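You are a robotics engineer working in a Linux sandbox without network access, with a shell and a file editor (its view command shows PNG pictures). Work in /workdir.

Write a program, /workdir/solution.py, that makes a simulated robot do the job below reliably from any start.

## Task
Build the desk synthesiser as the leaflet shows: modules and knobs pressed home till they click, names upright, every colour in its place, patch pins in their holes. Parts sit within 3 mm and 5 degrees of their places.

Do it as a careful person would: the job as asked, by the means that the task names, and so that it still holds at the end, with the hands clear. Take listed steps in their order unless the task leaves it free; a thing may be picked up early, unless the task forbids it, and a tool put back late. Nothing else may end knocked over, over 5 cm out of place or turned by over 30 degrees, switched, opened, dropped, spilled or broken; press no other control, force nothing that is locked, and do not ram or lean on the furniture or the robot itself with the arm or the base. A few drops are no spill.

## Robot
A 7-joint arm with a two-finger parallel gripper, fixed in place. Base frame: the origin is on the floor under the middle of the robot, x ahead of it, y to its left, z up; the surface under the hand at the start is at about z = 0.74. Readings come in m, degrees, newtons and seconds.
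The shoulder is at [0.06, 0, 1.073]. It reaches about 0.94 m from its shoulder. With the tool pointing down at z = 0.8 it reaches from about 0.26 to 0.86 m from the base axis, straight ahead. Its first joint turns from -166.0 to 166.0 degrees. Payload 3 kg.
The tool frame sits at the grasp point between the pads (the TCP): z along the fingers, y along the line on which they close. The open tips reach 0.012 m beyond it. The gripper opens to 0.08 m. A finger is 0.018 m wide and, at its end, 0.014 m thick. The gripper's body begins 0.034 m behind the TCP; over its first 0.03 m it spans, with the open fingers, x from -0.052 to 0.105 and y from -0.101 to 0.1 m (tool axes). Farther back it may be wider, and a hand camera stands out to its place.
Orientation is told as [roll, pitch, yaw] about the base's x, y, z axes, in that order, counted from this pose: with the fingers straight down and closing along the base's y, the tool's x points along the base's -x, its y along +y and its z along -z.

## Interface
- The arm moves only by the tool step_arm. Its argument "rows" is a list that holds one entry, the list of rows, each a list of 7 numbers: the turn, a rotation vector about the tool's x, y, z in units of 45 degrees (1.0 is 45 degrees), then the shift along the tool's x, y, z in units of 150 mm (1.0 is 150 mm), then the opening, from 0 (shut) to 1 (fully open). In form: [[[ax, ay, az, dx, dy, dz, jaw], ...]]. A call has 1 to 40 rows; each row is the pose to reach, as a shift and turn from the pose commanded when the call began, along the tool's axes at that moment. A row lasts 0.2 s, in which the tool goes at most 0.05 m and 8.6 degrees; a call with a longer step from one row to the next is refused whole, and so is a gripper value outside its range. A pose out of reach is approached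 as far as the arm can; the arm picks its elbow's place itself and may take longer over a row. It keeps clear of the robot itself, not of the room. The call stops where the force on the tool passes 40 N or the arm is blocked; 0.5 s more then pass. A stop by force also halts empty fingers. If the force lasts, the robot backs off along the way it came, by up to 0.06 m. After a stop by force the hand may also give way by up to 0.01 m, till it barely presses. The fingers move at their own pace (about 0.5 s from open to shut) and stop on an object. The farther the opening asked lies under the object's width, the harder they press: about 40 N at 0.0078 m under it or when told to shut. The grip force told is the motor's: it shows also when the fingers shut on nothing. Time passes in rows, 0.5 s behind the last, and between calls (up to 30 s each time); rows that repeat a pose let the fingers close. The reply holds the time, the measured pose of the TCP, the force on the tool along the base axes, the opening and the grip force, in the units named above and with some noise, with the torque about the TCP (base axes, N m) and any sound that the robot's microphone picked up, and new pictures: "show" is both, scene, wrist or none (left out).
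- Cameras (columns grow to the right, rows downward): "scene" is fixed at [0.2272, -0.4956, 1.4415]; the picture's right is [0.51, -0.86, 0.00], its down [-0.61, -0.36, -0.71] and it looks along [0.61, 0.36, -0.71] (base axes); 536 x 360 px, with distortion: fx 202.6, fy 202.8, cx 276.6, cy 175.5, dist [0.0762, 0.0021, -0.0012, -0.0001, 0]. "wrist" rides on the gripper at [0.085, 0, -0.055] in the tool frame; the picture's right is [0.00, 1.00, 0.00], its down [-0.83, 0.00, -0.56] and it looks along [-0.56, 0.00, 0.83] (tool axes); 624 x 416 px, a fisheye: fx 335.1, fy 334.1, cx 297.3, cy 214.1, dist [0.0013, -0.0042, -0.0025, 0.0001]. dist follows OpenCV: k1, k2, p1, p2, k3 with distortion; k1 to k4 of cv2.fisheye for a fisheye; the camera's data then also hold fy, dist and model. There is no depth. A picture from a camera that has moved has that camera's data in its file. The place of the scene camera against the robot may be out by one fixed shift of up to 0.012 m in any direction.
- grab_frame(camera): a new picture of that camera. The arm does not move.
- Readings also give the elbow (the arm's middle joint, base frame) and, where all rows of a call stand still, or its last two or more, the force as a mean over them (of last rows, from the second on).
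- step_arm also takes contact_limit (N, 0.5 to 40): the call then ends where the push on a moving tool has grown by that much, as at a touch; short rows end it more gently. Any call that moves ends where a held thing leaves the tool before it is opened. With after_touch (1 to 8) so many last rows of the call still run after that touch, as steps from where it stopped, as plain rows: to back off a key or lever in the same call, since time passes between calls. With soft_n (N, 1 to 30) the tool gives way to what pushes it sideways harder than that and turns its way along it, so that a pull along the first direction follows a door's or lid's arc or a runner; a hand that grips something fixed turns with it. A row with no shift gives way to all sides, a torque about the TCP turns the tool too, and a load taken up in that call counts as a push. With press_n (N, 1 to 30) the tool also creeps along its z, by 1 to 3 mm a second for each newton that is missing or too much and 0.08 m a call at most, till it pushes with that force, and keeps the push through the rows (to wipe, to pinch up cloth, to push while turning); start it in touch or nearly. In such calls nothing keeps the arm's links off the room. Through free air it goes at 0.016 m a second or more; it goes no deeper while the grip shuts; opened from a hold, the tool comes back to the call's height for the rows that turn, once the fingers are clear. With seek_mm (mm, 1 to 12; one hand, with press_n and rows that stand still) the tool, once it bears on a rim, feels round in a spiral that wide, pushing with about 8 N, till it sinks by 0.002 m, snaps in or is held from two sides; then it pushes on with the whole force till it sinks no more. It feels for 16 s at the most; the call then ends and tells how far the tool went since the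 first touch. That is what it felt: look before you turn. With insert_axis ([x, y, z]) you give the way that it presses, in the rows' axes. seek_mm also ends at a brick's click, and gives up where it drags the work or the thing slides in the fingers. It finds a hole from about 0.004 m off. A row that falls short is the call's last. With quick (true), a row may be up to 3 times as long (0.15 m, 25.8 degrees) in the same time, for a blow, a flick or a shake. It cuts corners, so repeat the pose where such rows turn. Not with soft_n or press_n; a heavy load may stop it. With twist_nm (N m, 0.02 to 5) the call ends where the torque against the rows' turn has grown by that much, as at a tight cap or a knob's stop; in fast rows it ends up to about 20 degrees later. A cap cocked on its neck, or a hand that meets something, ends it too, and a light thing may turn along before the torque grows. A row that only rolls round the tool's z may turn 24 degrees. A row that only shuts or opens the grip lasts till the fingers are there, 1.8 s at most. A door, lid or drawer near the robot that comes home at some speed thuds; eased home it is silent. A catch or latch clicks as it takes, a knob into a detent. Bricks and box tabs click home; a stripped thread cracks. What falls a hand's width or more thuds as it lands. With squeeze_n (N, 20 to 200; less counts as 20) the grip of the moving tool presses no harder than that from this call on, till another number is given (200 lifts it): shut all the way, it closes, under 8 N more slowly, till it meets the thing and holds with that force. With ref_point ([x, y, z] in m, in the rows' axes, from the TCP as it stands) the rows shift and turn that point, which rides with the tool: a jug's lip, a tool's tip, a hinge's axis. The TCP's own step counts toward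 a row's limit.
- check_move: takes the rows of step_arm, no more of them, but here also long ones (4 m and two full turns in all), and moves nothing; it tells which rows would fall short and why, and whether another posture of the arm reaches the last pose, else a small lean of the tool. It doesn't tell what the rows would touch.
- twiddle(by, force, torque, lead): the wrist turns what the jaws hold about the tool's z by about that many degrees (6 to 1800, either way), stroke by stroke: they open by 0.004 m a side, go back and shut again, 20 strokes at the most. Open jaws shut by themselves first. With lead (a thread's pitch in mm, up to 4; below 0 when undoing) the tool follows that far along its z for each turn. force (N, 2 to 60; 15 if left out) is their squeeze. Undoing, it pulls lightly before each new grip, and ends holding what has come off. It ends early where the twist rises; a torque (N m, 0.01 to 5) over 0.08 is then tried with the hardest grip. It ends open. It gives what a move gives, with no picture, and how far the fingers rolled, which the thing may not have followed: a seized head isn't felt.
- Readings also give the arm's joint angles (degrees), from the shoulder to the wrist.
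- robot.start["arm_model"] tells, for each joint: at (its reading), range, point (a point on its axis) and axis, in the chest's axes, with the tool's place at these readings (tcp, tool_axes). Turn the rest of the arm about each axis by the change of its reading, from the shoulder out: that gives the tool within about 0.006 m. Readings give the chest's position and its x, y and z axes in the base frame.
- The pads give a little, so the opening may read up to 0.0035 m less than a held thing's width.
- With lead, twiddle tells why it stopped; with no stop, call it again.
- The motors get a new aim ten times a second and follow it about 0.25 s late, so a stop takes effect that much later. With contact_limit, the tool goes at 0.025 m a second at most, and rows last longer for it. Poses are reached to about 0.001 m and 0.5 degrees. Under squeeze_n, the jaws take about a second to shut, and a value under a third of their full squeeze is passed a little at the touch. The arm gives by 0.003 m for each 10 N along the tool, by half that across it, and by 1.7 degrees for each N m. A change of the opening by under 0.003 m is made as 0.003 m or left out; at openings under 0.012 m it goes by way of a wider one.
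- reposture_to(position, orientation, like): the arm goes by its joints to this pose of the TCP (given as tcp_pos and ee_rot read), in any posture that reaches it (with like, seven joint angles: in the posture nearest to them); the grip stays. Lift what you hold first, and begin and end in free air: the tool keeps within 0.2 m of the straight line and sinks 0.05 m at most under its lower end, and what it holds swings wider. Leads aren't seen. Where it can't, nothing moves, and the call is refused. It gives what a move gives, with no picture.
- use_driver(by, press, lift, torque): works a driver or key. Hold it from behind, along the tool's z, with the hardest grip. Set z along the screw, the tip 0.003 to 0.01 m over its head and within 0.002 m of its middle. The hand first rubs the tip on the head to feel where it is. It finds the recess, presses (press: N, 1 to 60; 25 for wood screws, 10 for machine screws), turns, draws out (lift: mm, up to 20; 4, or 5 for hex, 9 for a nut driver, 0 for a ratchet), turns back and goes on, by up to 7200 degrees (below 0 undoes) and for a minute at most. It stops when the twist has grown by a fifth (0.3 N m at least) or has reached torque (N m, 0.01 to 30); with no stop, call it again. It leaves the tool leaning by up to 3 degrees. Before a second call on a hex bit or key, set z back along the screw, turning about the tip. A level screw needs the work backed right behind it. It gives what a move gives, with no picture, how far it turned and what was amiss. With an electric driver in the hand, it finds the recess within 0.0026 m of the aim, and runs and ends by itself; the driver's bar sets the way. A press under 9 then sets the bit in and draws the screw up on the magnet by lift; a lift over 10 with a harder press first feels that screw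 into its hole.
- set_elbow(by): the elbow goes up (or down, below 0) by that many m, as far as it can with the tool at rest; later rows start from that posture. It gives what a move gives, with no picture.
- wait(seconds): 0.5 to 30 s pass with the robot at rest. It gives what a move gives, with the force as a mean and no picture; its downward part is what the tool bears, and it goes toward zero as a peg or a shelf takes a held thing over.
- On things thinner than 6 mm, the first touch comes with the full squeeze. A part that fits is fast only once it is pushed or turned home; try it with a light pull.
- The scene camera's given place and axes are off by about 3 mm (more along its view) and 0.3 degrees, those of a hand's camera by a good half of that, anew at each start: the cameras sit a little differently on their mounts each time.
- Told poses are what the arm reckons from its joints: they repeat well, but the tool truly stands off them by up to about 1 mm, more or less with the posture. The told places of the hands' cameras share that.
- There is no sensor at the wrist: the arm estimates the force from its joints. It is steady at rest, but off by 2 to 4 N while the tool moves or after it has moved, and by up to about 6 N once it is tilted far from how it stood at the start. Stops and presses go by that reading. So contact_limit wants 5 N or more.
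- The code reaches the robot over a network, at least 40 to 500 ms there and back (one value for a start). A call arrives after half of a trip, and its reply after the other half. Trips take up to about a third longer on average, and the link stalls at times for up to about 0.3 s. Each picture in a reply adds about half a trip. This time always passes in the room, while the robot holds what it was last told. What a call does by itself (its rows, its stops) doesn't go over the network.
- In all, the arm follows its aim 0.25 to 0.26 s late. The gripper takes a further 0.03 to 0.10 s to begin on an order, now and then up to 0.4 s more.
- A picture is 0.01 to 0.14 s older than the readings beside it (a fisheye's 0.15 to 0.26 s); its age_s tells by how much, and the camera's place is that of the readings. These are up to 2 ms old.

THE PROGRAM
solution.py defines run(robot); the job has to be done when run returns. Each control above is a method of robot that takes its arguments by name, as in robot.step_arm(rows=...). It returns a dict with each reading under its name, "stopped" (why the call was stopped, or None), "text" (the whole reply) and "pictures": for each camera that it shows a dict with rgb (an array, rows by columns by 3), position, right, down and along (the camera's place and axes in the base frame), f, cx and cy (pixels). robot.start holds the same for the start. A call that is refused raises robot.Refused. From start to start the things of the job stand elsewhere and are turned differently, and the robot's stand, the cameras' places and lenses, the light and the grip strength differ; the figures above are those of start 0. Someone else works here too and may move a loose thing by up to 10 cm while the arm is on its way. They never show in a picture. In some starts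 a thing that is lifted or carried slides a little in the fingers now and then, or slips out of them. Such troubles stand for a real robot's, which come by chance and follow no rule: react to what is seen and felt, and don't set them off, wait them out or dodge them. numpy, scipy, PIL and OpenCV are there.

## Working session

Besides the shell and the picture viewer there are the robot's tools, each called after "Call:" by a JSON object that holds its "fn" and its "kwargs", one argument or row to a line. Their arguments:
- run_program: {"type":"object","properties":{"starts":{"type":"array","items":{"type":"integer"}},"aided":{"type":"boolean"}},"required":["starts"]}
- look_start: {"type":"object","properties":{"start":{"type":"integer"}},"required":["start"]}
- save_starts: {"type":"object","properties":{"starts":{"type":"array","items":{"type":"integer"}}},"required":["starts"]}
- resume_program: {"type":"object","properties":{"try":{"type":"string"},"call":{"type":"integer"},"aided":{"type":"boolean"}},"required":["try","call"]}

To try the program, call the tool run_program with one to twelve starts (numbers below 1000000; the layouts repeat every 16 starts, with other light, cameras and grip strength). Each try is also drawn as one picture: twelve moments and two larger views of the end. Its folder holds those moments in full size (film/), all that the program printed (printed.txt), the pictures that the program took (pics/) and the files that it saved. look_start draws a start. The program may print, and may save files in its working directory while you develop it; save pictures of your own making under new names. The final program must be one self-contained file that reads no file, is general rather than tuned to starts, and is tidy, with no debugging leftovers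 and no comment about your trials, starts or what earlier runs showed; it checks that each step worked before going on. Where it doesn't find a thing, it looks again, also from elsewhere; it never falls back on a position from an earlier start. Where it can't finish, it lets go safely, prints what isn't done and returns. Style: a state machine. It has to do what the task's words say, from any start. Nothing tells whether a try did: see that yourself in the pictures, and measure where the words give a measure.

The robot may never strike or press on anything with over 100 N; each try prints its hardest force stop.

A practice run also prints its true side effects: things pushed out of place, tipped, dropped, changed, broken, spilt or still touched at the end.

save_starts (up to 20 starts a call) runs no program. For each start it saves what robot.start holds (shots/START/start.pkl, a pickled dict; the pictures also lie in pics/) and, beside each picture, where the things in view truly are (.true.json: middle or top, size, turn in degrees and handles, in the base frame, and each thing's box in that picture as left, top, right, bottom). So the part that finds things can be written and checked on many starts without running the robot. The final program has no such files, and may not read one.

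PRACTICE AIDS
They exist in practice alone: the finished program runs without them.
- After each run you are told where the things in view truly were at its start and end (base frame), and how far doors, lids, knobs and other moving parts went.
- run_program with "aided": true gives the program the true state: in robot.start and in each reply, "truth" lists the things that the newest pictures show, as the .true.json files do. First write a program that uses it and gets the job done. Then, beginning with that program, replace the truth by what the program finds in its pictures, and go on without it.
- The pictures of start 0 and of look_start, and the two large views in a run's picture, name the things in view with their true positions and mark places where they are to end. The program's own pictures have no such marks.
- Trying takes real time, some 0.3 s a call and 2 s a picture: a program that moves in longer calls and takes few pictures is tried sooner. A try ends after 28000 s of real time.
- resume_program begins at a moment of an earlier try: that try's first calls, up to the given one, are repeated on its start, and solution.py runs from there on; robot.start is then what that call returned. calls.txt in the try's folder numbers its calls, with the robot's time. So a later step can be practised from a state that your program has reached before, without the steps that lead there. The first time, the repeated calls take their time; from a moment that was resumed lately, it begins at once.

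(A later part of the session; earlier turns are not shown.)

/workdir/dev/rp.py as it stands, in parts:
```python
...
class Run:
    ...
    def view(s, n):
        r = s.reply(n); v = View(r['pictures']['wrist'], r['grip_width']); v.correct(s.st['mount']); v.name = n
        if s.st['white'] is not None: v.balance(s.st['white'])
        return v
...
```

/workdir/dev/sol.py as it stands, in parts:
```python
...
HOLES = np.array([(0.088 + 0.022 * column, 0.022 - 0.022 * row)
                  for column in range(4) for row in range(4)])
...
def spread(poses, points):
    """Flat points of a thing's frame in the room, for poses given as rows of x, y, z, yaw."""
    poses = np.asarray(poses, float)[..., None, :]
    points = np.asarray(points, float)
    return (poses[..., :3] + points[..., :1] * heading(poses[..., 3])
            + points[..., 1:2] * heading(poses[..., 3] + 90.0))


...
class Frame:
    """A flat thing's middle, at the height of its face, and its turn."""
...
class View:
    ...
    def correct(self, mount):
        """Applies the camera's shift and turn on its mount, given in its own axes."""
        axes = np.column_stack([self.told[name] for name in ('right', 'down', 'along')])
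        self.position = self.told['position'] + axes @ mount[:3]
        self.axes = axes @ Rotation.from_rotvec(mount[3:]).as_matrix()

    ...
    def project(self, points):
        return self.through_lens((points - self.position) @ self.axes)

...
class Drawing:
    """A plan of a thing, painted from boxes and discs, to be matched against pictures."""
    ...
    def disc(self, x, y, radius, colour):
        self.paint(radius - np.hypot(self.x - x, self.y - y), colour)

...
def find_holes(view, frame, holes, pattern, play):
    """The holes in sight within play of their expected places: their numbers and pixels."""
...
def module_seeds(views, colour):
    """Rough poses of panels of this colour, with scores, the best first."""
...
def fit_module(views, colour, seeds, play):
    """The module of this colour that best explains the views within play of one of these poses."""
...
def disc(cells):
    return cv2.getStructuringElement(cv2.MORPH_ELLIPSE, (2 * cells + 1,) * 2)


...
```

View /workdir/v/a.png

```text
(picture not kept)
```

```bash
cd /workdir; cat src/35_parts.py
```

```text
def panel_colour(views, case):
    """The log colour of the patch panel between its holes."""
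    points = spread(case.row, HOLES[[0, 1, 2, 4, 5, 6, 8, 9, 10]] + (0.011, -0.011))
    colours = [sample(view.log, view.project(points[view.sees(points)])) for view in views
               if view.sees(points).any()]
    colours = np.concatenate(colours)
    unclipped = colours[colours.max(1) < np.log(250)]
    return np.median(unclipped if len(unclipped) > 5 else colours, 0)


# --------------------------------------------------------------------------------- the parts

def depth_below(kind, rise):
    """How far a knob or a pin's head reaches below its centre when its axis rises by this sine."""
    return np.abs(rise) * LENGTH[kind] / 2 + np.sqrt(np.maximum(1 - rise ** 2, 0)) * RADIUS[kind]


@dataclass(eq=False)
class Part:
    """A knob or a pin's head, with its axis toward the end that goes in."""
    kind: str
    colour: str
    centre: np.ndarray
    axis: np.ndarray
    quality: float = 0.0
    way_known: bool = False
    failures: int = 0

    @property
    def frame(self):
        """The frame at the centre that has its x along the part."""
        return Frame(*self.centre, float(bearing(self.axis)))

    @property
    def standing(self):
        return abs(self.axis[2]) > 0.9

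    @property
    def upright(self):
        return bool(self.standing and self.axis[2] < 0)

    @property
    def foot(self):
        return self.centre[2] - depth_below(self.kind, self.axis[2])

    @property
    def crown(self):
        """The middle of the end that is pressed."""
        return self.centre - LENGTH[self.kind] / 2 * self.axis

    def overlaps(self, other):
        return other.kind != 'module' and np.linalg.norm(self.centre - other.centre) < 0.0095

    def sits_like(self, other):
        return ((self.kind, self.colour) == (other.kind, other.colour) and self.axis @ other.axis > 0.99
                and np.linalg.norm(self.centre - other.centre) < 0.003)

    def bulk(self):
        """Points on the part's outside, enough to keep it clear of other things."""
        tip = TIP_LENGTH if self.kind == 'pin' else 0.0
        ends = self.centre + np.outer((-LENGTH[self.kind] / 2, LENGTH[self.kind] / 2 + tip), self.axis)
        return np.concatenate([ends + step for step in RADIUS[self.kind] * np.vstack([np.eye(3), -np.eye(3)])])

    def slabs(self):
        """The part as flat tops: pairs of a height and points that span the top."""
        pieces = [(0.0, RADIUS[self.kind], LENGTH[self.kind])]
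        if self.kind == 'pin':
            pieces.append(((LENGTH['pin'] + TIP_LENGTH) / 2, TIP_RADIUS, TIP_LENGTH))
        middle, rise, run = self.centre[2], self.axis[2], np.linalg.norm(self.axis[:2])
        if self.standing:
            return [(middle + rise * along + length / 2, self.centre + radius * heading(np.arange(0, 360, 22.5)))
                    for along, radius, length in pieces]
        return [(middle + rise * along + abs(rise) * length / 2 + radius,
                 self.frame.box((length / 2, radius), run * along)) for along, radius, length in pieces]


@dataclass(eq=False)
class Module(Part):
    """The middle of a module's panel, with the axis out of its back and the way to its name."""
    name: np.ndarray = None

    @property
    def axes(self):
        return np.column_stack([np.cross(self.axis, self.name), self.name, -self.axis])

    @property
    def row(self):
        return np.append(self.centre, Rotation.from_matrix(self.axes).as_euler('ZXY', degrees=True))

    @property
    def frame(self):
        return Frame(*self.centre, float(bearing(self.name)))

    @property
    def slant(self):
        return math.degrees(math.acos(np.clip(-self.axis[2], -1, 1)))

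    @property
    def standing(self):
        return self.slant < 20.0

    @property
    def foot(self):
        return self.bulk()[:, 2].min()

    @property
    def crown(self):
        return self.centre - TAB_HEIGHT * self.axis

    def overlaps(self, other):
        return other.kind == 'module' and np.linalg.norm(self.centre - other.centre) < 0.027

    def sits_like(self, other):
        return super().sits_like(other) and self.name @ other.name > 0.99

    def bulk(self):
        return self.centre + MODULE_EDGES[0] @ self.axes.T

    def slabs(self):
        boxes = [self.centre + lattice(*corners.T) @ self.axes.T for corners in MODULE_BOXES]
        return [(corners[:, 2].max(), corners) for corners in boxes]

    def levelled(self):
        """The module set level about the middle of its tab."""
        return replace(self, centre=self.centre - TAB_HEIGHT / 2 * (self.axis + UP), axis=-UP,
                       name=heading(self.frame.yaw))


# ---------------------------------------------------------------------------- seeing modules

def module_seeds(views, colour):
    """Rough poses of panels of this colour, with scores, the best first."""
    step = 0.004
    shape = Drawing(MODULE_HALF + 0.012, step, (-0.6,))
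    shape.box(0, 0, MODULE_HALF, (1.0,))
    seeds = []
    for view in views:
        frame = Frame(*view.on_level(view.middle - (0, 30), BOARD + MODULE_HEIGHT), 0.0)
        plan, seen = view.plan(view.tint(colour), frame, (0.45, 0.45), step)
        x, y = plan_axes((0.45, 0.45), step)
        scores = []
        for yaw in range(0, 180, 10):
            kernel = np.pad(shape.image[..., 0], ((4, 4), (14, 14)))
            middle = (np.array(kernel.shape[::-1]) - 1) / 2
            kernel = cv2.warpAffine(kernel, cv2.getRotationMatrix2D(tuple(middle), -yaw, 1.0),
                                    kernel.shape[::-1])
            scores.append(cv2.filter2D(plan * seen, -1, kernel / kernel[kernel > 0].sum()))
        best = np.max(scores, 0)
        for row, column in peaks(best, 0.3, 15):
            yaw = 10.0 * np.argmax([score[row, column] for score in scores])
            seeds.append((float(best[row, column]), Frame(*frame.at(x[column], y[row]), yaw)))
    return sorted(seeds, key=lambda item: -item[0])


def peaks(image, least, size):
    return np.argwhere((image > least) & (image == ndimage.maximum_filter(image, size)))


def box_edges(boxes, steps):
    """Points along the boxes' edges, the normals of the two faces that meet there, and the boxes' numbers."""
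    rows = []
    for number, (corners, step) in enumerate(zip(boxes, steps)):
        for axis, ends in itertools.product(range(3), itertools.product((0, 1), repeat=2)):
            others = [other for other in range(3) if other != axis]
            faces = np.eye(3)[others] * (2 * np.array(ends)[:, None] - 1)
            stations = np.linspace(*corners[:, axis], 2 * round(np.ptp(corners[:, axis]) / step) + 1)[1::2]
            rows += [(np.insert(corners[ends, others], axis, along), *faces, number) for along in stations]
    return [np.array(column) for column in zip(*rows)]


MODULE_EDGES = box_edges(MODULE_BOXES, (0.012, 0.018, 0.008))
PANEL_POINTS = np.concatenate([lattice((-0.017, 0.017), np.linspace(-0.045, 0.045, 5), 0.0),
                               lattice((-0.018, 0.0, 0.018), (-0.061, 0.061), (0.0, -0.002))])
BODY_POINTS = np.concatenate([lattice((-0.0195, 0.0195), (-0.044, 0.0, 0.044), (-0.021, -0.01)),
                              lattice((-0.012, 0.012), (-0.044, 0.0, 0.044), -0.0273)])
BODY_NORMALS = np.where(BODY_POINTS[:, 2:] < -0.027, UP, (1.0, 0.0, 0.0))
CORE_POINTS = lattice((-0.015, 0.015), (-0.046, 0.0, 0.046), (-0.023, -0.004))


def module_axes(rows):
    """A module's axes as columns, for poses given as rows of x, y, z, yaw, pitch and roll."""
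    return Rotation.from_euler('ZXY', np.asarray(rows)[..., 3:], degrees=True).as_matrix()


def placed(rows, points):
    """Points of a module's frame in the room, for each of these poses."""
    return np.asarray(rows)[..., None, :3] + points @ np.swapaxes(module_axes(rows), -1, -2)


def in_sight(points, cameras):
    """Whether neither the panel nor the body hides these points; all in the module's frame."""
    walls = MODULE_BOXES[:2, :, None, None] + np.array([2e-4, -2e-4])[:, None, None, None]
    crossings = (walls - points) / (cameras - points)
    enter, leave = crossings.min(1).max(-1), crossings.max(1).min(-1)
    return ~((enter < leave) & (leave > 0)).any(0)


def surface_score(views, rows, points, normals, colour):
    """How well what shows of these points of a module has the colour."""
    axes, places = module_axes(rows), placed(rows, points)
    total, shown = 0.0, len(views) / 3
    for view in views:
        cameras = (view.position - rows[:, None, :3]) @ axes
        weights = in_sight(points, cameras) * view.sees(places) * np.abs((unit(cameras - points) * normals).sum(-1))
        total = total + (weights * sample(view.tint(colour), view.project(places))).sum(1)
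        shown = shown + weights.sum(1)
    return total / shown


def module_score(views, colour, rows, slack):
    """Rates these poses of a module by its edges, its panel's colour and its grey body."""
    points, first, second, boxes = MODULE_EDGES
    axes, edges = module_axes(rows), placed(rows, points)
    scores = []
    for view in views:
        cameras = (view.position - rows[:, None, :3]) @ axes
        rays = unit(cameras - points)
        faces = sum((rays * normal).sum(-1) > 0 for normal in (first, second)) * in_sight(points, cameras)
        normals = unit(np.cross(rays, np.cross(first, second)))
        normals *= np.sign((normals * (first + second)).sum(-1, keepdims=True))
        outward, turned = (0.002 + slack) * normals, axes.transpose(0, 2, 1)
        rim = (faces == 1) & (boxes < 2) & in_sight(points + outward - 0.1 * rays, cameras)
        spilt = (rim * sample(view.tint(colour), view.project(edges + outward @ turned))).sum(1) / (rim.sum(1) + 1)
        sharp = edge_score([view], edges, normals @ turned, slack, np.array([0.0, 1.0, 0.3])[faces])
        scores.append(0.55 * sharp - 0.15 * spilt + 0.2 * tint_score([view], placed(rows, CORE_POINTS), colour, 'grey'))
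    score = np.mean(scores, 0) + 0.25 * surface_score(views, rows, PANEL_POINTS, UP, colour)
    if colour not in ('silver', 'black'):
        score -= 0.18 * surface_score(views, rows, BODY_POINTS, BODY_NORMALS, colour)
    return score - 0.03 * ramp(-axes[:, 2, 2], 0.0, 0.4)


def fit_module(views, colour, seeds, play):
    """The module of this colour that best explains the views within play of one of these poses."""
    def score(rows, slack):
        slant = np.hypot(rows[:, 4], 0.5 * wrap(rows[:, 5]))
        return module_score(views, colour, rows, slack) - 0.015 * ramp(slant, 0.0, 3.0)

    row, quality = climb(score, seeds, play * np.array([1, 1, 0.8, 800, 500, 1000]), slack=play / 2, rounds=12)
    lead, axes = name_lead(views, row), module_axes(row)
    module = Module('module', colour, row[:3], -axes[:, 2], quality, abs(lead) > 0.3,
                    name=math.copysign(1, lead) * axes[:, 1])
    return module.levelled() if abs(row[4]) < 1.5 and module.slant < 4.0 else module


def fallen_seeds(views, colour, frame, reach, case):
    """Rough poses, at any angle, of a module of this colour within reach of the frame; the best first."""
    step, random = 0.004, np.random.default_rng(0)
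    corner = np.array([frame.x - reach - 0.08, frame.y - reach - 0.08, DESK - 0.02])
    shape = np.int32(np.array([2 * reach + 0.16, 2 * reach + 0.16, 0.17]) / step)
    cells = corner + step * lattice(*map(np.arange, shape))
    panel, solid, count = 0.0, 0.0, 0
    for view in views:
        tint, seen = view.tint(colour), view.sees(cells)
        both = cv2.GaussianBlur(np.dstack([tint, np.maximum(tint, view.tint('grey'))]), (0, 0), 3)
        both = sample(both, view.project(cells)).T * seen
        panel, solid, count = panel + both[0], solid + both[1], count + seen
    panel, solid = (total / np.maximum(count, max(2, len(views) - 2)) for total in (panel, solid))
    odds = solid ** 6 * np.sqrt(ndimage.gaussian_filter(panel.reshape(shape), 3)).ravel() + 1e-12
    odds *= (frame.covers(cells, reach) & (cells[:, 2] < DESK + 0.105)
             & (cells[:, 2] > np.where(case.covers(cells, CASE_HALF + 0.005), PATCH_PANEL, DESK + 0.015)))
    shell = np.concatenate([lattice((-0.033, 0.033), (-0.04, 0.04), (-0.022, 0.002)),
                            lattice((-0.012, 0.012), (-0.075, 0.075), (-0.02, 0.0))])

    def share(volume, points):
        indices = np.moveaxis(np.int32((points - corner) / step + 0.5), -1, 0)
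        return volume[np.ravel_multi_index(indices, shape, mode='clip')].mean(1)

    def promise(rows):
        core, around = placed(rows, CORE_POINTS), placed(rows, shell)
        return (share(panel, placed(rows, PANEL_POINTS)) - 0.5 * share(panel, around)
                + share(solid, core) - 0.7 * share(solid, around) - (core[..., 2].min(1) < DESK - 0.002))

    seeds = cells[random.choice(len(cells), 240000, p=odds / odds.sum())]
    seeds = np.hstack([seeds, random.normal(0, (400, 15, 85), seeds.shape)])
    seeds = seeds[np.argsort(-np.concatenate([promise(rows) for rows in np.split(seeds, 48)]))[:40000]]
    families = np.column_stack([seeds[:, :2] // 0.05, np.abs(wrap(seeds[:, 5])) // 55]) @ (1000, 10, 1)
    firsts = np.concatenate([np.flatnonzero(families == family)[:70] for family in np.unique(families)])
    seeds = seeds[np.sort(firsts)[:3000]]
    return seeds[np.argsort(-module_score(views, colour, seeds, 0.003))]


def name_lead(views, row):
    """Above 0 where the name lies at the +y end of a module in this pose, else below 0."""
    strip = lattice(np.linspace(-0.005, 0.005, 21), np.linspace(0.053, 0.059, 7), 0.0)
    facing = [view for view in views if unit(view.position - row[:3]) @ module_axes(row)[:, 2] > 0.35]
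    busy = []
    for end in (1, -1):
        points = placed(row, end * strip)
        busy.append(np.mean([sample(view.log, view.project(points)).mean(1).std() + 0.01
                             for view in facing if view.sees(points).all()] or [np.nan]))
    return float(np.nan_to_num(np.log(busy[0] / busy[1])))


# --------------------------------------------------------------------- seeing knobs and pins

KINDS = {'red': ('knob', 'pin'), 'black': ('knob',), 'cream': ('knob',),
         'yellow': ('pin',), 'green': ('pin',)}


def cylinder_edges(view, centres, axes, radius, length):
    """A cylinder's outline and near rim as the view has them: points and outward normals."""
    toward = unit(view.position - centres)[:, None]
    axes = axes[:, None] * np.where((axes[:, None] * toward).sum(-1, keepdims=True) < 0, -1, 1)
    facing = (axes * toward).sum(-1, keepdims=True)
    side = unit(np.cross(axes, toward))
    front, along = np.cross(side, axes), np.cross(side, toward) * -1
    arc = np.radians([15, 45, 75, 105, 135, 165])[:, None]
    points, normals = [], []
    for sign in (-1, 1):
        stations = length * np.linspace(-0.35, 0.35, 4)[:, None]
        points.append(stations * axes + sign * radius * side)
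        normals.append(np.repeat(sign * side, len(stations), 1))
    for end, half in ((1, 1), (-1, -1), (1, -1)):
        points.append(end * length / 2 * axes + (radius - 0.0003) * (np.cos(arc) * side - half * np.sin(arc) * front))
        normals.append(unit(np.cos(arc) * facing * side + half * np.sin(arc) * along))
    return centres[:, None] + np.concatenate(points, 1), np.concatenate(normals, 1)


def cylinder_score(views, kind, colour, rows, slack):
    """Rates rows of x, y, z, yaw and rise as poses of a part of this kind and colour."""
    centres, axes = rows[:, :3], heading(rows[:, 3], rows[:, 4])
    scores = []
    for view in views:
        points, normals = cylinder_edges(view, centres, axes, RADIUS[kind], LENGTH[kind])
        rim, outward = points[:, :20], normals[:, :20] * (0.0015 + slack)
        inner = np.concatenate([rim - outward, (rim + centres[:, None])[:, ::2] / 2], 1)
        tint = tint_score([view], inner, colour) - 0.8 * tint_score([view], rim + outward, colour)
        weights = np.where(np.arange(points.shape[1]) < 20, 1.0, 0.5)
        scores.append(0.65 * edge_score([view], points, normals, slack, weights) + 0.35 * tint)
    return np.mean(scores, 0)


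def fit_part(views, colour, seed, ground):
    """The knob or pin of this colour that best explains the views near the seed."""
    found = []
    seeds = [seed, views[0].on_level(views[0].project(seed), ground + 0.008)]
    for kind in KINDS[colour]:
        def score(rows, slack):
            slope = np.minimum(np.abs(rows[:, 4]), np.abs(90 - rows[:, 4]))
            gap = np.abs(rows[:, 2] - depth_below(kind, np.sin(np.radians(rows[:, 4]))) - ground)
            return cylinder_score(views, kind, colour, rows, slack) - 0.001 * slope - 0.03 * ramp(gap, 0.002, 0.008)

        standing = [(*point, 0, 90) for point in seeds]
        lying = [(*point, yaw, 0) for point in seeds for yaw in range(0, 180, 15)]
        for start, scale in ((standing, (0.003, 0.003, 0.005, 0, 0)), (lying, (0.003, 0.003, 0.005, 15, 12))):
            row, quality = climb(score, start, scale, slack=0.001, count=100)
            found.append(Part(kind, colour, row[:3], heading(row[3], row[4]), quality))
    return max(found, key=lambda part: part.quality)


def part_seeds(views, frame, half):
    """Colours and rough places of the small blobs on which the views agree."""
    step = 0.002
    x, y = plan_axes(half, step)
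    levels = DESK + np.array([0.008, 0.016, 0.026, 0.038, 0.052])
    colours = list(KINDS)
    blobs = []
    for z in levels:
        total, count = 0.0, 0
        for view in views:
            image = np.dstack([view.tint(colour) for colour in colours])
            plan, seen = view.plan(image, replace(frame, z=z), half, step)
            seen = cv2.erode(seen.astype(np.uint8), np.ones((9, 9)))[..., None]
            blob = cv2.GaussianBlur(plan, (0, 0), 2.0) - 1.2 * cv2.GaussianBlur(plan, (0, 0), 8.0)
            total, count = total + seen * np.log(np.maximum(blob, 0.02)), count + seen
        blobs.append(np.exp(total / np.maximum(count, 1)) * (count >= min(2, len(views))))
    blobs = np.array(blobs)
    return [(colour, frame.at(x[column], y[row], levels[blobs[:, row, column, k].argmax()]))
            for k, colour in enumerate(colours) for row, column in peaks(blobs[..., k].max(0), 0.15, 7)]


def tip_lead(views, part):
    """Above 0 where a brass tip shows at the end that the axis points to, else below 0."""
    leads = []
    for end in (1, -1):
        stations = end * (LENGTH['pin'] / 2 + np.linspace(0.002, 0.010, 5))[:, None] * part.axis
        scores = []
        for view in views:
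            side = unit(np.cross(part.axis, view.position - part.centre))
            normals = np.repeat([side, -side], len(stations), 0)
            points = part.centre + np.tile(stations, (2, 1)) + TIP_RADIUS * normals
            shifted = points + np.linspace(-0.0012, 0.0012, 7)[:, None, None] * side
            scores.append(edge_score([view], shifted, normals, 0.0).max())
        leads.append(np.mean(scores))
    return leads[0] - leads[1]


def bore_darkness(view, part, end):
    """How much darker the middle of a knob's end is than its rim; None if it is turned away."""
    face, normal = part.centre + end * LENGTH['knob'] / 2 * part.axis, end * part.axis
    if normal @ unit(view.position - face) < 0.4 or not view.sees(face[None])[0]:
        return None
    first = unit(np.cross(normal, (0.3, 0.5, 0.8)))
    ring = heading(np.arange(0, 360, 30))[:, :2] @ np.array([first, np.cross(normal, first)])
    middle, rim = (np.median(sample(view.log, view.project(face + radius * ring)).mean(1))
                   for radius in (0.0012, 0.0052))
    return float(rim - middle)
```

```bash
cd /workdir; cat src/30_view.py
```

```text
# ---------------------------------------------------------------------------------- pictures

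class View:
    """A picture of the hand camera, with its lens and its corrected place."""

    def __init__(self, picture, opening):
        self.told = picture
        self.focal = np.array([picture['f'], picture['fy']])
        self.middle = np.array([picture['cx'], picture['cy']])
        self.lens = np.append(picture['dist'][::-1], 1.0)
        self.rgb = picture['rgb']
        self.log = np.log(self.blurred(0.7) + 6.0)
        self.relief = shades(self.blurred(0.6) + 8.0) * np.float32([1.5, 1.5, 5])
        self.tints = {}
        self.correct(np.zeros(6))
        self.clear = self.unhidden(opening)

    def blurred(self, pixels):
        return cv2.GaussianBlur(np.float32(self.rgb), (0, 0), pixels)

    def tint(self, colour):
        return self.tints[colour] / np.float32(255)

    def correct(self, mount):
        """Applies the camera's shift and turn on its mount, given in its own axes."""
        axes = np.column_stack([self.told[name] for name in ('right', 'down', 'along')])
        self.position = self.told['position'] + axes @ mount[:3]
        self.axes = axes @ Rotation.from_rotvec(mount[3:]).as_matrix()

    def balance(self, white):
        """Rates every pixel for every colour, taking this log colour as that of the patch panel."""
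        red, light, blue = np.moveaxis(self.log - np.float32(white), -1, 0)
        a, b = red - light, light - blue
        warmth, hue = 0.56 * a + 0.83 * b, 0.83 * a - 0.56 * b
        plain = ramp(np.abs(hue), 0.25, 0.12) * ramp(warmth, -0.4, -0.27)
        paleness = light - 2.5 * np.maximum(warmth, -0.05)
        reflected = 0.6 * np.maximum(surroundings(warmth) - 0.33, 0)
        tints = {
            'red': ramp(a - 0.7 * np.maximum(b, 0), 0.25, 0.45),
            'green': ramp(0.3 * b - a, 0.1, 0.25) * ramp(b, -0.1, 0.05),
            'yellow': ramp(b - 1.5 * a, 0.12, 0.3) * ramp(a, -0.2, -0.05),
            'blue': ramp(-b, 0.22, 0.35) * ramp(a - b, -0.25, -0.05),
            'orange': ramp(a, 0.35, 0.45) * ramp(b, 0.22, 0.34),
            'black': ramp(-light - 5 * np.maximum(warmth, -0.03), 0.5, 0.9) * plain,
            'silver': ramp(warmth, 0.07, 0.01) * ramp(light, -1.0, -0.7) * plain,
            'grey': ramp(warmth, 0.17, 0.07) * plain,
            'cream': (ramp(paleness - surroundings(paleness), 0.05, 0.25) * plain
                      * ramp(warmth - reflected, 0.24, 0.14) * ramp(light + 3 * warmth, -0.9, -0.55))}
        self.tints = {colour: np.uint8(np.rint(255 * tint)) for colour, tint in tints.items()}

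    def unhidden(self, opening):
        """Marks the pixels that show neither the hand nor the rim of the lens."""
        rows, columns = np.indices(self.rgb.shape[:2])
        radius = np.hypot(columns - self.middle[0], rows - self.middle[1]) / self.focal[0]
        clear = ((radius < 1.0) & (rows < self.middle[1] + 0.48 * self.focal[1])).astype(np.uint8)
        clear[[0, 1, -2, -1]] = clear[:, [0, 1, -2, -1]] = 0
        camera_axes = np.column_stack([(0, 1, 0), np.cross(SIGHT, (0, 1, 0)), SIGHT])
        for side in (-1, 1):
            corners = np.concatenate([lattice((-0.013, 0.013), (-0.003, 0.018), (0.015, -0.01)),
                                      lattice((-0.014, 0.014), (0.0, 0.032), (-0.02, -0.04))])
            corners[:, 1] = side * (corners[:, 1] + opening / 2)
            pixels = self.through_lens((corners - CAMERA) @ camera_axes)
            cv2.fillConvexPoly(clear, cv2.convexHull(pixels.astype(np.int32)), 0)
        return clear

    def through_lens(self, rays):
        across = np.hypot(rays[..., 0], rays[..., 1]) + 1e-12
        angle = np.arctan2(across, rays[..., 2])
        scale = angle * np.polyval(self.lens, angle ** 2) / across
        return rays[..., :2] * scale[..., None] * self.focal + self.middle

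    def project(self, points):
        return self.through_lens((points - self.position) @ self.axes)

    def on_level(self, pixels, z):
        """Where the rays through these pixels meet the height z."""
        flat = (np.asarray(pixels, float) - self.middle) / self.focal
        radius = np.linalg.norm(flat, axis=-1, keepdims=True)
        angle = radius / np.polyval(self.lens, radius ** 2)
        rays = np.concatenate([unit(flat) * np.sin(angle), np.cos(angle)], -1) @ self.axes.T
        return self.position + rays * (z - self.position[2]) / np.minimum(rays[..., 2:], -0.05)

    def sees(self, points):
        return sample(self.clear, self.project(points), cv2.INTER_NEAREST) > 0

    def plan(self, image, frame, half, step):
        """The image laid on the frame's plane, rows along its y, and where that is in sight."""
        x, y = plan_axes(half, step)
        pixels = self.project(spread(frame.row, np.stack(np.meshgrid(x, y), -1).reshape(-1, 2)))
        pixels = pixels.reshape(len(y), len(x), 2)
        return sample(image, pixels), sample(self.clear, pixels, cv2.INTER_NEAREST) > 0


def sample(image, pixels, method=cv2.INTER_LINEAR):
    shape = pixels.shape[:-1]
    flat = pixels.reshape(-1, 2).astype(np.float32)
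    padded = np.pad(flat, ((0, -len(flat) % 256), (0, 0))).reshape(-1, 256, 2)
    values = cv2.remap(image, padded, None, method)
    return values.reshape(-1, *image.shape[2:])[:len(flat)].reshape(*shape, *image.shape[2:])


def surroundings(image):
    """The median round each pixel, for values between -3.3 and 0.9."""
    return (np.float32(cv2.medianBlur(np.uint8(np.clip(200 + 60 * image, 0, 255)), 61)) - 200) / 60


def ramp(value, low, high):
    return np.clip((value - low) / (high - low), 0, 1)


def shades(rgb):
    """Redness, yellowness and a little of the brightness; light and shadow change them little."""
    red, green, blue = np.moveaxis(np.log(rgb + 6.0), -1, 0)
    return np.stack([red - green, green - blue, 0.2 * green], -1).astype(np.float32)


def plan_axes(half, step):
    return [step * np.arange(-round(h / step), round(h / step) + 1) for h in half]


class Drawing:
    """A plan of a thing, painted from boxes and discs, to be matched against pictures."""

    def __init__(self, half, step, ground):
        self.half, self.step = np.array(half), step
        self.x, self.y = np.meshgrid(*plan_axes(half, step))
        self.image = np.tile(np.float32(ground), (*self.x.shape, 1))

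    def paint(self, depth, colour):
        share = np.clip(0.5 + depth / (1.5 * self.step), 0, 1)[..., None]
        self.image += np.float32(share * (np.array(colour) - self.image))

    def box(self, x, y, half, colour):
        self.paint(np.minimum(half[0] - abs(self.x - x), half[1] - abs(self.y - y)), colour)

    def disc(self, x, y, radius, colour):
        self.paint(radius - np.hypot(self.x - x, self.y - y), colour)

    def match(self, view, frame, half, turns):
        """The best match in the view round the frame, as its score and its pose."""
        blur = 0.4 * self.step * view.focal[0] / np.linalg.norm(view.position - frame.at())
        plan, seen = view.plan(view.blurred(blur), frame, half, self.step)
        plan, pattern = shades(plan), shades(self.image)
        best = (0.0, frame)
        if seen.mean() < 0.2:
            return best
        mean = plan[seen].mean(0)
        plan[~seen] = mean
        size = plan.shape[1::-1]
        middle = (np.array(size) - 1) / 2
        for turn in turns:
            turned = cv2.warpAffine(plan, cv2.getRotationMatrix2D(tuple(middle), float(turn), 1.0),
                                    size, borderValue=mean.tolist())
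            scores = cv2.matchTemplate(turned, pattern, cv2.TM_CCOEFF_NORMED)
            _, score, _, corner = cv2.minMaxLoc(np.nan_to_num(scores))
            if best[0] < score < 0.999:
                offset = (corner + (np.array(self.x.shape[::-1]) - 1) / 2 - middle) * self.step
                turned_frame = replace(frame, yaw=frame.yaw + turn)
                best = (score, Frame(*turned_frame.at(*offset), turned_frame.yaw))
        return best


def search(views, draw, z):
    """Poses at the height z of the thing that draw(step) paints, with scores, the best first."""
    coarse, fine = draw(0.005), draw(0.002)
    found = []
    for view in views:
        frame = Frame(*view.on_level(view.middle - (0, 30), z), 0.0)
        _, frame = coarse.match(view, frame, (0.5, 0.5), np.arange(0, 360, 5))
        found.append(fine.match(view, frame, fine.half + 0.03, np.arange(-4, 5)))
    return sorted(found, key=lambda item: -item[0])


def find_holes(view, frame, holes, pattern, play):
    """The holes in sight within play of their expected places: their numbers and pixels."""
    grey = view.rgb.mean(2, dtype=np.float32)
    image = cv2.GaussianBlur(pattern.image, (0, 0), 1.2)
    numbers, pixels = [], []
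    for number, hole in enumerate(holes):
        about = Frame(*frame.at(*hole), frame.yaw)
        plan, seen = view.plan(grey, about, pattern.half + play, pattern.step)
        scores = cv2.matchTemplate(plan, image, cv2.TM_CCOEFF_NORMED)
        _, score, _, (x, y) = cv2.minMaxLoc(scores)
        if score > 0.7 and seen.all() and 0 < min(x, y) and max(x, y) < len(scores) - 1:
            peak = np.array([x + vertex(scores[y, x - 1:x + 2]), y + vertex(scores[y - 1:y + 2, x])])
            numbers.append(number)
            pixels.append(view.project(about.at(*(peak - (len(scores) - 1) / 2) * pattern.step)))
    return numbers, np.reshape(pixels, (-1, 2))


def vertex(three):
    return 0.5 * (three[0] - three[2]) / min(three[0] - 2 * three[1] + three[2], -1e-9)


def fit_holes(views, frame, holes, pattern, play, mount=None):
    """Fits the frame, and the camera's mount if given, to its holes; None if too few agree."""
    sightings = [(view, *find_holes(view, frame, holes, pattern, play)) for view in views]
    sightings = [sighting for sighting in sightings if len(sighting[1]) >= 2 + len(holes) // 4]
    if len(sightings) < (1 if mount is None else 3):
        return None

    def misses(x):
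        pose = frame.row + (*x[:2] / 1000, 0, x[2])
        doubts = []
        if mount is not None:
            pose[2] += x[3] / 1000
            doubts = [x[3:] / (1, 3, 3, 3, 6, 6, 6)]
            for view in views:
                view.correct(x[4:] / 1000)
        return np.concatenate([(view.project(spread(pose, holes[numbers])) - pixels).ravel()
                               for view, numbers, pixels in sightings] + doubts)

    first = np.zeros(3) if mount is None else np.append(np.zeros(4), 1000 * mount)
    best = least_squares(misses, first, loss='soft_l1', f_scale=0.5).x
    if np.median(np.abs(misses(best))) > 1.2:
        return None
    if mount is not None:
        mount[:] = best[4:] / 1000
    return Frame(*(frame.row + (*best[:2] / 1000, 0, best[2])))


def edge_score(views, points, normals, slack, weights=1.0):
    """How sharply the pictures change across these points; one score for each row of points."""
    total, count = 0.0, 0.0
    for view in views:
        pixel = np.linalg.norm(points.reshape(-1, 3)[0] - view.position) / view.focal[0]
        step = normals * (pixel + slack)
        outside, inside = view.project(points + step), view.project(points - step)
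        change = np.linalg.norm(sample(view.relief, outside) - sample(view.relief, inside), axis=-1)
        seen = sample(view.clear, outside, cv2.INTER_NEAREST) * weights
        total = total + (seen * change / (change + 0.25)).sum(-1)
        count = count + seen.sum(-1)
    return total / (count + 0.05 * points.shape[-2])


def tint_score(views, points, *colours):
    """The share of these points that has one of the colours; one score for each row of points."""
    total, count = 0.0, 1e-6
    for view in views:
        pixels = view.project(points)
        seen = sample(view.clear, pixels, cv2.INTER_NEAREST)
        tint = np.max([sample(view.tints[colour], pixels) for colour in colours], 0)
        total = total + (seen * tint).sum(-1) / 255
        count = count + seen.sum(-1)
    return total / count


def climb(score, start, scale, slack=0.0, rounds=9, count=150):
    """Finds the best row by scattering ever nearer round the best ones so far."""
    random = np.random.default_rng(0)
    best = np.atleast_2d(start).astype(float)
    for done in range(rounds):
        size = 3 * count if done == 0 else count
        trials = best[np.arange(size) % len(best)]
        trials = trials + 0.62 ** done * np.array(scale) * random.standard_normal(trials.shape)
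        trials = np.concatenate([best, trials])
        scores = score(trials, slack * max(0.0, 1 - done / 4))
        best = trials[np.argsort(-scores)[:max(2, 14 - 2 * done)]]
    return best[0], float(scores.max())


# ---------------------------------------------------------------------- the case and the tray

PAINT = {'silver': (170, 168, 165), 'blue': (35, 70, 140), 'orange': (200, 95, 30),
         'green': (65, 130, 70), 'black': (45, 45, 48), 'cream': (205, 195, 165),
         'oak': (160, 115, 70), 'pine': (195, 165, 120)}


def draw_case(step, fitted):
    """The case from above, with so many modules in it."""
    drawing = Drawing(CASE_HALF, step, (85, 55, 40))
    drawing.box(0, 0, (0.168, 0.080), (55, 55, 60))
    drawing.box(BAYS[2], 0, (0.115, 0.056), (110, 110, 110))
    for bay, x in enumerate(BAYS):
        if bay < fitted:
            drawing.box(x, 0, MODULE_HALF, PAINT[MODULES[bay][1]])
        else:
            drawing.box(x, 0, (0.020, 0.052), (24, 40, 24))
    drawing.box(0.116, 0, (0.052, 0.055), PAINT['cream'])
    for x, y in HOLES:
        drawing.disc(x, y, 0.004, (70, 65, 55))
    return drawing


def fit_case(views, case, play, mount=None):
    socket = Drawing((0.007, 0.007), 0.00035, (200,))
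    for radius, shade in ((0.0050, 70), (0.0040, 200), (0.0026, 25)):
        socket.disc(0, 0, radius, (shade,))
    return fit_holes(views, case, HOLES, socket, play, mount)


def draw_tray(step):
    """The knobs' board from above, with the pins' block at its far end."""
    drawing = Drawing(TRAY_HALF + 0.015, step, PAINT['oak'])
    drawing.box(0, 0, TRAY_HALF - 0.003, PAINT['pine'])
    drawing.box(0, BLOCK_Y, BLOCK_HALF, PAINT['oak'])
    for x, y in BLOCK_HOLES:
        drawing.disc(x, y, 0.003, (40, 30, 20))
    return drawing


def fit_tray(views, tray, play):
    """The tray's pose that best suits the edges in these views, with its score."""
    lines = [(outline(TRAY_HALF, 0.02), 0.0, RIM), (outline(TRAY_HALF - RIM_WIDTH, 0.02), 0.0, RIM),
             (outline(BLOCK_HALF, 0.006), BLOCK_Y, BLOCK)]
    points = np.concatenate([edge[0] + (0, y) for edge, y, _ in lines])
    normals = np.concatenate([edge[1] for edge, _, _ in lines])
    lift = np.concatenate([np.full(len(edge[0]), z - RIM) for edge, _, z in lines])[:, None] * UP

    def score(poses, slack):
        return edge_score(views, spread(poses, points) + lift, spread(poses * (0, 0, 0, 1), normals), slack)

    row, quality = climb(score, tray.row, (play, play, 0, 300 * play), slack=play / 3)
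    return quality, Frame(*row)
```

```bash
cd /workdir; for d in runs/02[2-5]_*; do echo $(basename $d) $(grep -m1 'mount' $d/log.txt | sed 's/.*mount//'); done | awk '{printf "%s\n",$0}' | tr -d '[]' | awk '{printf "%s %5.1f %5.1f %5.1f | %5.1f %5.1f %5.1f%s", substr($1,10),$2*1000,$3*1000,$4*1000,$5*1000,$6*1000,$7*1000, (NR%3?"    ":"\n")}'; echo; sed -n 18,31p runs/025_start97/log.txt | cut -c1-120; cd dev; cat > a.py <<'EOF'
from rp import *
R=Run('025_start97')
V=[R.view(116),R.view(117)]
print('white',np.exp(R.st['white']))
for v in V:
    p=v.project(np.array([[.368,.679,.774]])+np.array([[.707,.707,0]])*-.03)[0]; x,y=np.int32(p); print(v.rgb[y-3:y+4,x-3:x+4].mean((0,1)), (v.log[y-3:y+4,x-3:x+4]-R.st['white']).mean((0,1)))
print(module_seeds(V,'black')[:4])
m=fit_module(V,'black',np.array([.368,.679,.774,45,0,0]),.006); print(m.centre,m.quality)
ns=[n for n in R.pics if 16<=n<=27]; print(ns)
ims=[np.hstack([v.rgb,np.dstack([v.tints['black'],v.tints['grey'],v.tints['silver']])]) for v in V]
cv2.imwrite('/workdir/v/a.png',cv2.resize(np.vstack(ims)[...,::-1],None,fx=.7,fy=.7))
EOF
python a.py
```

```text
48  -0.0  -0.0   1.5 |  -3.4   9.4  -0.7    49   0.1   0.2  -0.2 |  -1.8   0.8  -0.1    51  -0.0   0.4  -0.8 |  -3.6   4.5   0.1
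53  -0.1   1.1   2.5 |  -1.9   6.7  -0.9    57   0.5  -0.4   1.2 |   0.8   4.4   0.9    58  -0.7   1.1  -0.1 |  -2.3   3.9  -0.7
80   0.7   0.6   1.4 |  -5.4   2.0  -0.1    81   2.0   0.4   3.5 |  -6.4  -2.1   0.1    82  -0.5  -0.6  -1.6 |  -1.9   1.2   0.1
83  -0.8  -0.7  -4.2 |   0.9   1.6   0.0    84  -0.0  -0.7   1.0 |  -3.7   0.6  -0.6    85  -2.0  -0.8  -1.1 |  -6.7  -1.2   0.0
86   0.2  -0.3   1.5 |  -2.5   2.4  -0.3    87   0.3  -1.5  -0.5 |  -6.5  -3.5   0.6    80   0.8  -0.6   3.6 |  -6.1   0.9   0.7
87  -0.2  -1.5  -0.5 |  -6.2  -1.5   0.3    88   0.1  -0.4   3.3 |  -5.0   0.8  -0.1    89  -0.2   0.1   5.3 |  -1.1  -0.8  -0.4
90   1.0   0.5  -0.9 |  -6.1   1.3   0.2    91   0.7  -1.7  -1.4 | -12.7   4.4  -3.8    92  -0.8   0.9   1.5 |  -0.0   5.2  -0.1
93  -1.7   1.0  -1.6 |  -9.1   3.7  -1.6    94   1.5  -0.6   3.2 |  -4.1   2.9   0.2    95   1.6  -1.4   2.7 |  -0.9   0.4  -0.6
100   0.6   0.6   2.8 |   6.2   2.4   0.2    101   1.8   0.3   1.3 |  -3.0   3.9   0.1    102  -0.1   0.2   3.8 |  -3.8   0.7   0.7
103   0.0   0.1   1.8 |  -2.1  -1.4   0.6    106   1.0  -2.6  -2.1 |  -7.1  -0.7   0.6    90   1.3   0.3  -1.3 |  -7.5   0.4   0.2
96   0.6  -0.6  -1.0 |  -4.5   1.0  -0.2    97   3.7  -0.6   2.6 |   1.2 -15.2   4.2    98   0.6  -1.9  -0.2 |  -3.8   5.2  -1.0
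99   0.1  -0.5   2.7 |  -3.2   2.7  -0.4    
calibrate [None try None]
    #16 step n15  PIC t41 [0.513, 0.4551, 0.9394] F[0.1, -1.0, 0.0] w0.0801  
    #17 step n36  PIC t48 [0.5807, 0.3969, 0.8736] F[-0.8, -1.1, 0.6] w0.0801  
    #18 set_ n0  t50 [0.5805, 0.3966, 0.8741] F[-0.1, -0.1, 0.5] w0.0801  out of reach, approached as far as the arm can
    #19 step n1  PIC t51 [0.5804, 0.3965, 0.8738] F[-0.3, -0.2, 0.5] w0.0801  
    #20 step n11  PIC t54 [0.591, 0.3862, 0.9507] F[-0.1, -1.0, -0.2] w0.0801  
    #21 step n11  PIC t56 [0.5958, 0.3798, 0.8942] F[-0.8, 0.5, 0.5] w0.0801  
    #22 step n15  PIC t60 [0.6002, 0.3915, 0.8933] F[-0.6, -1.6, 0.5] w0.0801  
    #23 set_ n0  t61 [0.6004, 0.392, 0.8934] F[-0.3, -1.5, 0.8] w0.0801  out of reach, approached as far as the arm can:
    #24 step n1  PIC t62 [0.6003, 0.3919, 0.8934] F[-0.2, -1.4, 0.9] w0.0801  
    #25 step n5  PIC t64 [0.5177, 0.4545, 0.9406] F[-0.4, -0.8, -0.4] w0.0801  
    #26 set_ n0  t65 [0.5177, 0.4545, 0.9406] F[-0.3, -0.8, -0.7] w0.0801  out of reach, approached as far as the arm ca
    #27 step n1  PIC t66 [0.5177, 0.4545, 0.9406] F[-0.4, -0.8, -0.6] w0.0801  
  case [  0.5168   0.4839   0.78   314.0584] mount [ 0.0037 -0.0006  0.0026  0.0012 -0.0152  0.0042]
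white [174.6171 156.2339 122.7763]
[45.3878 42.4082 39.3061] [-1.2242 -1.1738 -0.9991]
[71.4694 66.1429 59.4286] [-0.8109 -0.7728 -0.6281]
[(0.8686354756355286, Frame(x=np.float64(0.36835667514388276), y=np.float64(0.6751836715432462), z=np.float64(0.774), yaw=np.float64(130.0))), (0.7834059596061707, Frame(x=np.float64(0.36845591949447604), y=np.float64(0.6754988777419988), z=np.float64(0.774), yaw=np.float64(140.0))), (0.4356364905834198, Frame(x=np.float64(0.6124559194944761), y=np.float64(0.45549887774199876), z=np.float64(0.774), yaw=np.float64(40.0))), (0.3899891674518585, Frame(x=np.float64(0.43235667514388276), y=np.float64(0.6031836715432463), z=np.float64(0.774), yaw=np.float64(130.0)))]
[0.384 0.672 0.776] 0.29342465174258325
[16, 17, 19, 20, 21, 22, 24, 25, 27]
```

View /workdir/v/a.png

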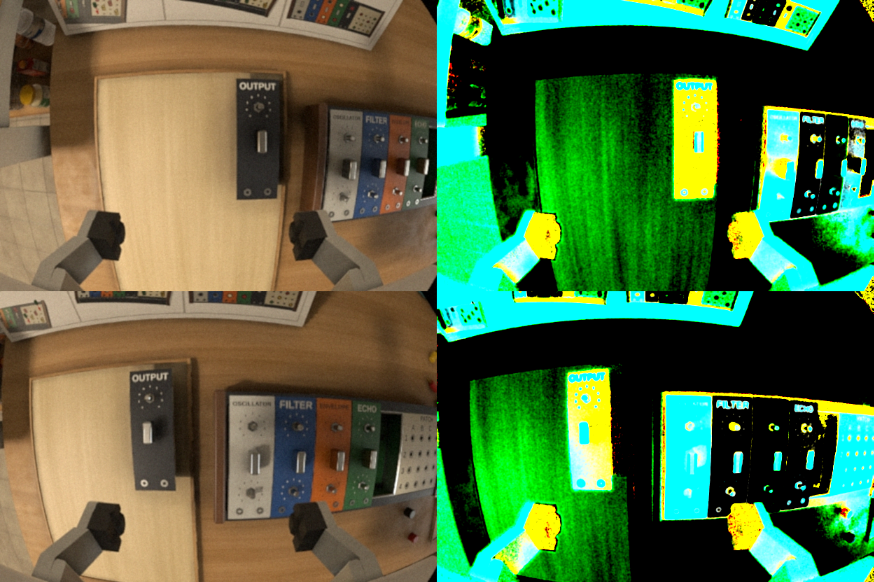

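```bash
cd /workdir/dev; cat > a.py <<'EOF'
from rp import *
import sol
R=Run('025_start97')
V=[R.view(116),R.view(117)]
for mount in (R.st['mount'],np.zeros(6)):
    for v in V: v.correct(mount)
    s=module_seeds(V,'black')[0][1]
    m=fit_module(V,'black',np.append(s.row,(0,0)),.006); print(m.centre,m.quality,m.slant,m.foot)
    for v in V: m=fit_module([v],'black',np.append(s.row,(0,0)),.002); print('  ',m.centre,m.quality)
C=[R.view(n) for n in (19,20,21,24)]
case=Frame(*R.st['case'])
socket = Drawing((0.007, 0.007), 0.00035, (200,))
for radius, shade in ((0.0050, 70), (0.0040, 200), (0.0026, 25)): socket.disc(0, 0, radius, (shade,))
for mount in (R.st['mount'],np.zeros(6)):
  for v in C+[R.view(27),R.view(16)]:
    v.correct(mount); n,px=find_holes(v,case,HOLES,socket,.005); d=v.project(spread(case.row,HOLES[n]))-px
    print(v.name,len(n),d.mean(0).round(2),d.std(0).round(2),v.told['age_s'],v.told['f'],v.told['cx'],v.told['dist'])
EOF
python a.py; sed -n 1,17p ../runs/025_start97/log.txt | cut -c1-110
```

```text
[0.3687 0.678  0.7749] 0.7216943042518971 0.0 0.7475890205352544
   [0.3683 0.6781 0.774 ] 0.7476008326188868
   [0.3688 0.6781 0.7756] 0.7040089163877378
[0.368  0.6777 0.7768] 0.726542836903534 0.0 0.7494655895970533
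   [0.3681 0.6779 0.7766] 0.7483938732681013
   [0.3678 0.6777 0.7762] 0.7062681662919678
19 16 [ 1.2  -3.43] [0.4  0.39] 0.228 335.1 297.3 [ 0.0013 -0.0042 -0.0025  0.0001]
20 16 [ 2.42 -0.25] [0.1  0.16] 0.22 335.1 297.3 [ 0.0013 -0.0042 -0.0025  0.0001]
21 16 [1.54 2.9 ] [0.42 0.36] 0.198 335.1 297.3 [ 0.0013 -0.0042 -0.0025  0.0001]
24 16 [-3.35  0.43] [0.49 0.13] 0.229 335.1 297.3 [ 0.0013 -0.0042 -0.0025  0.0001]
27 13 [-0.7   0.03] [0.35 0.06] 0.21 335.1 297.3 [ 0.0013 -0.0042 -0.0025  0.0001]
16 13 [-0.2  -0.25] [0.37 0.1 ] 0.203 335.1 297.3 [ 0.0013 -0.0042 -0.0025  0.0001]
19 16 [ 2.97 -4.77] [0.62 0.2 ] 0.228 335.1 297.3 [ 0.0013 -0.0042 -0.0025  0.0001]
20 16 [ 2.02 -1.39] [0.49 0.42] 0.22 335.1 297.3 [ 0.0013 -0.0042 -0.0025  0.0001]
21 16 [2.49 1.5 ] [0.7  0.74] 0.198 335.1 297.3 [ 0.0013 -0.0042 -0.0025  0.0001]
24 16 [-2.24 -0.95] [0.55 0.5 ] 0.229 335.1 297.3 [ 0.0013 -0.0042 -0.0025  0.0001]
27 13 [-2.6  -0.63] [0.17 0.4 ] 0.21 335.1 297.3 [ 0.0013 -0.0042 -0.0025  0.0001]
16 16 [-2.16 -0.92] [0.17 0.38] 0.203 335.1 297.3 [ 0.0013 -0.0042 -0.0025  0.0001]
find_case [None try None]
    #1 step n5  PIC t2 [0.5886, 0.2466, 1.1369] F[-1.3, -1.6, -1.2] w0.0801  
    #2 step n13  PIC t5 [0.5956, -0.2334, 1.1377] F[0.2, -0.9, 0.1] w0.0801  
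    #3 step n10  PIC t8 [0.632, 0.116, 1.1353] F[0.0, -1.5, -0.8] w0.0801  
    #4 step n10  PIC t11 [0.4606, 0.422, 1.1373] F[-0.5, -1.0, 0.0] w0.0801  
    #5 step n10  PIC t13 [0.1476, 0.5772, 1.1363] F[0.6, -1.2, -0.2] w0.0801  
    #6 step n28  PIC t20 [-0.0085, 0.4649, 1.1403] F[0.3, -1.4, -1.0] w0.0801  
    #7 step n9  PIC t22 [0.2702, 0.4209, 1.1406] F[-0.9, -2.0, -0.2] w0.0801  
    #8 set_ n0  t23 [0.2699, 0.421, 1.1405] F[-1.0, -1.8, -0.2] w0.0801  out of reach, approached as far as th
    #9 step n1  PIC t24 [0.2699, 0.421, 1.1405] F[-1.1, -1.9, -0.3] w0.0801  
    #10 step n8  PIC t26 [0.4695, 0.2305, 1.1395] F[-0.4, -1.0, -0.4] w0.0801  
    #11 set_ n0  t27 [0.4693, 0.2308, 1.1395] F[-0.5, -1.0, -0.4] w0.0801  out of reach, approached as far as 
    #12 step n1  PIC t28 [0.4693, 0.2308, 1.1396] F[-0.6, -1.0, -0.4] w0.0801  
    #13 step n9  PIC t30 [0.5273, -0.0459, 1.1392] F[-0.5, -0.7, -1.6] w0.0801  
    #14 set_ n0  t32 [0.5274, -0.0451, 1.1393] F[-1.0, -1.5, -1.3] w0.0801  out of reach, approached as far as
    #15 step n1  PIC t32 [0.5273, -0.0456, 1.1394] F[-0.9, -1.4, -1.4] w0.0801  
  cpu 5
```

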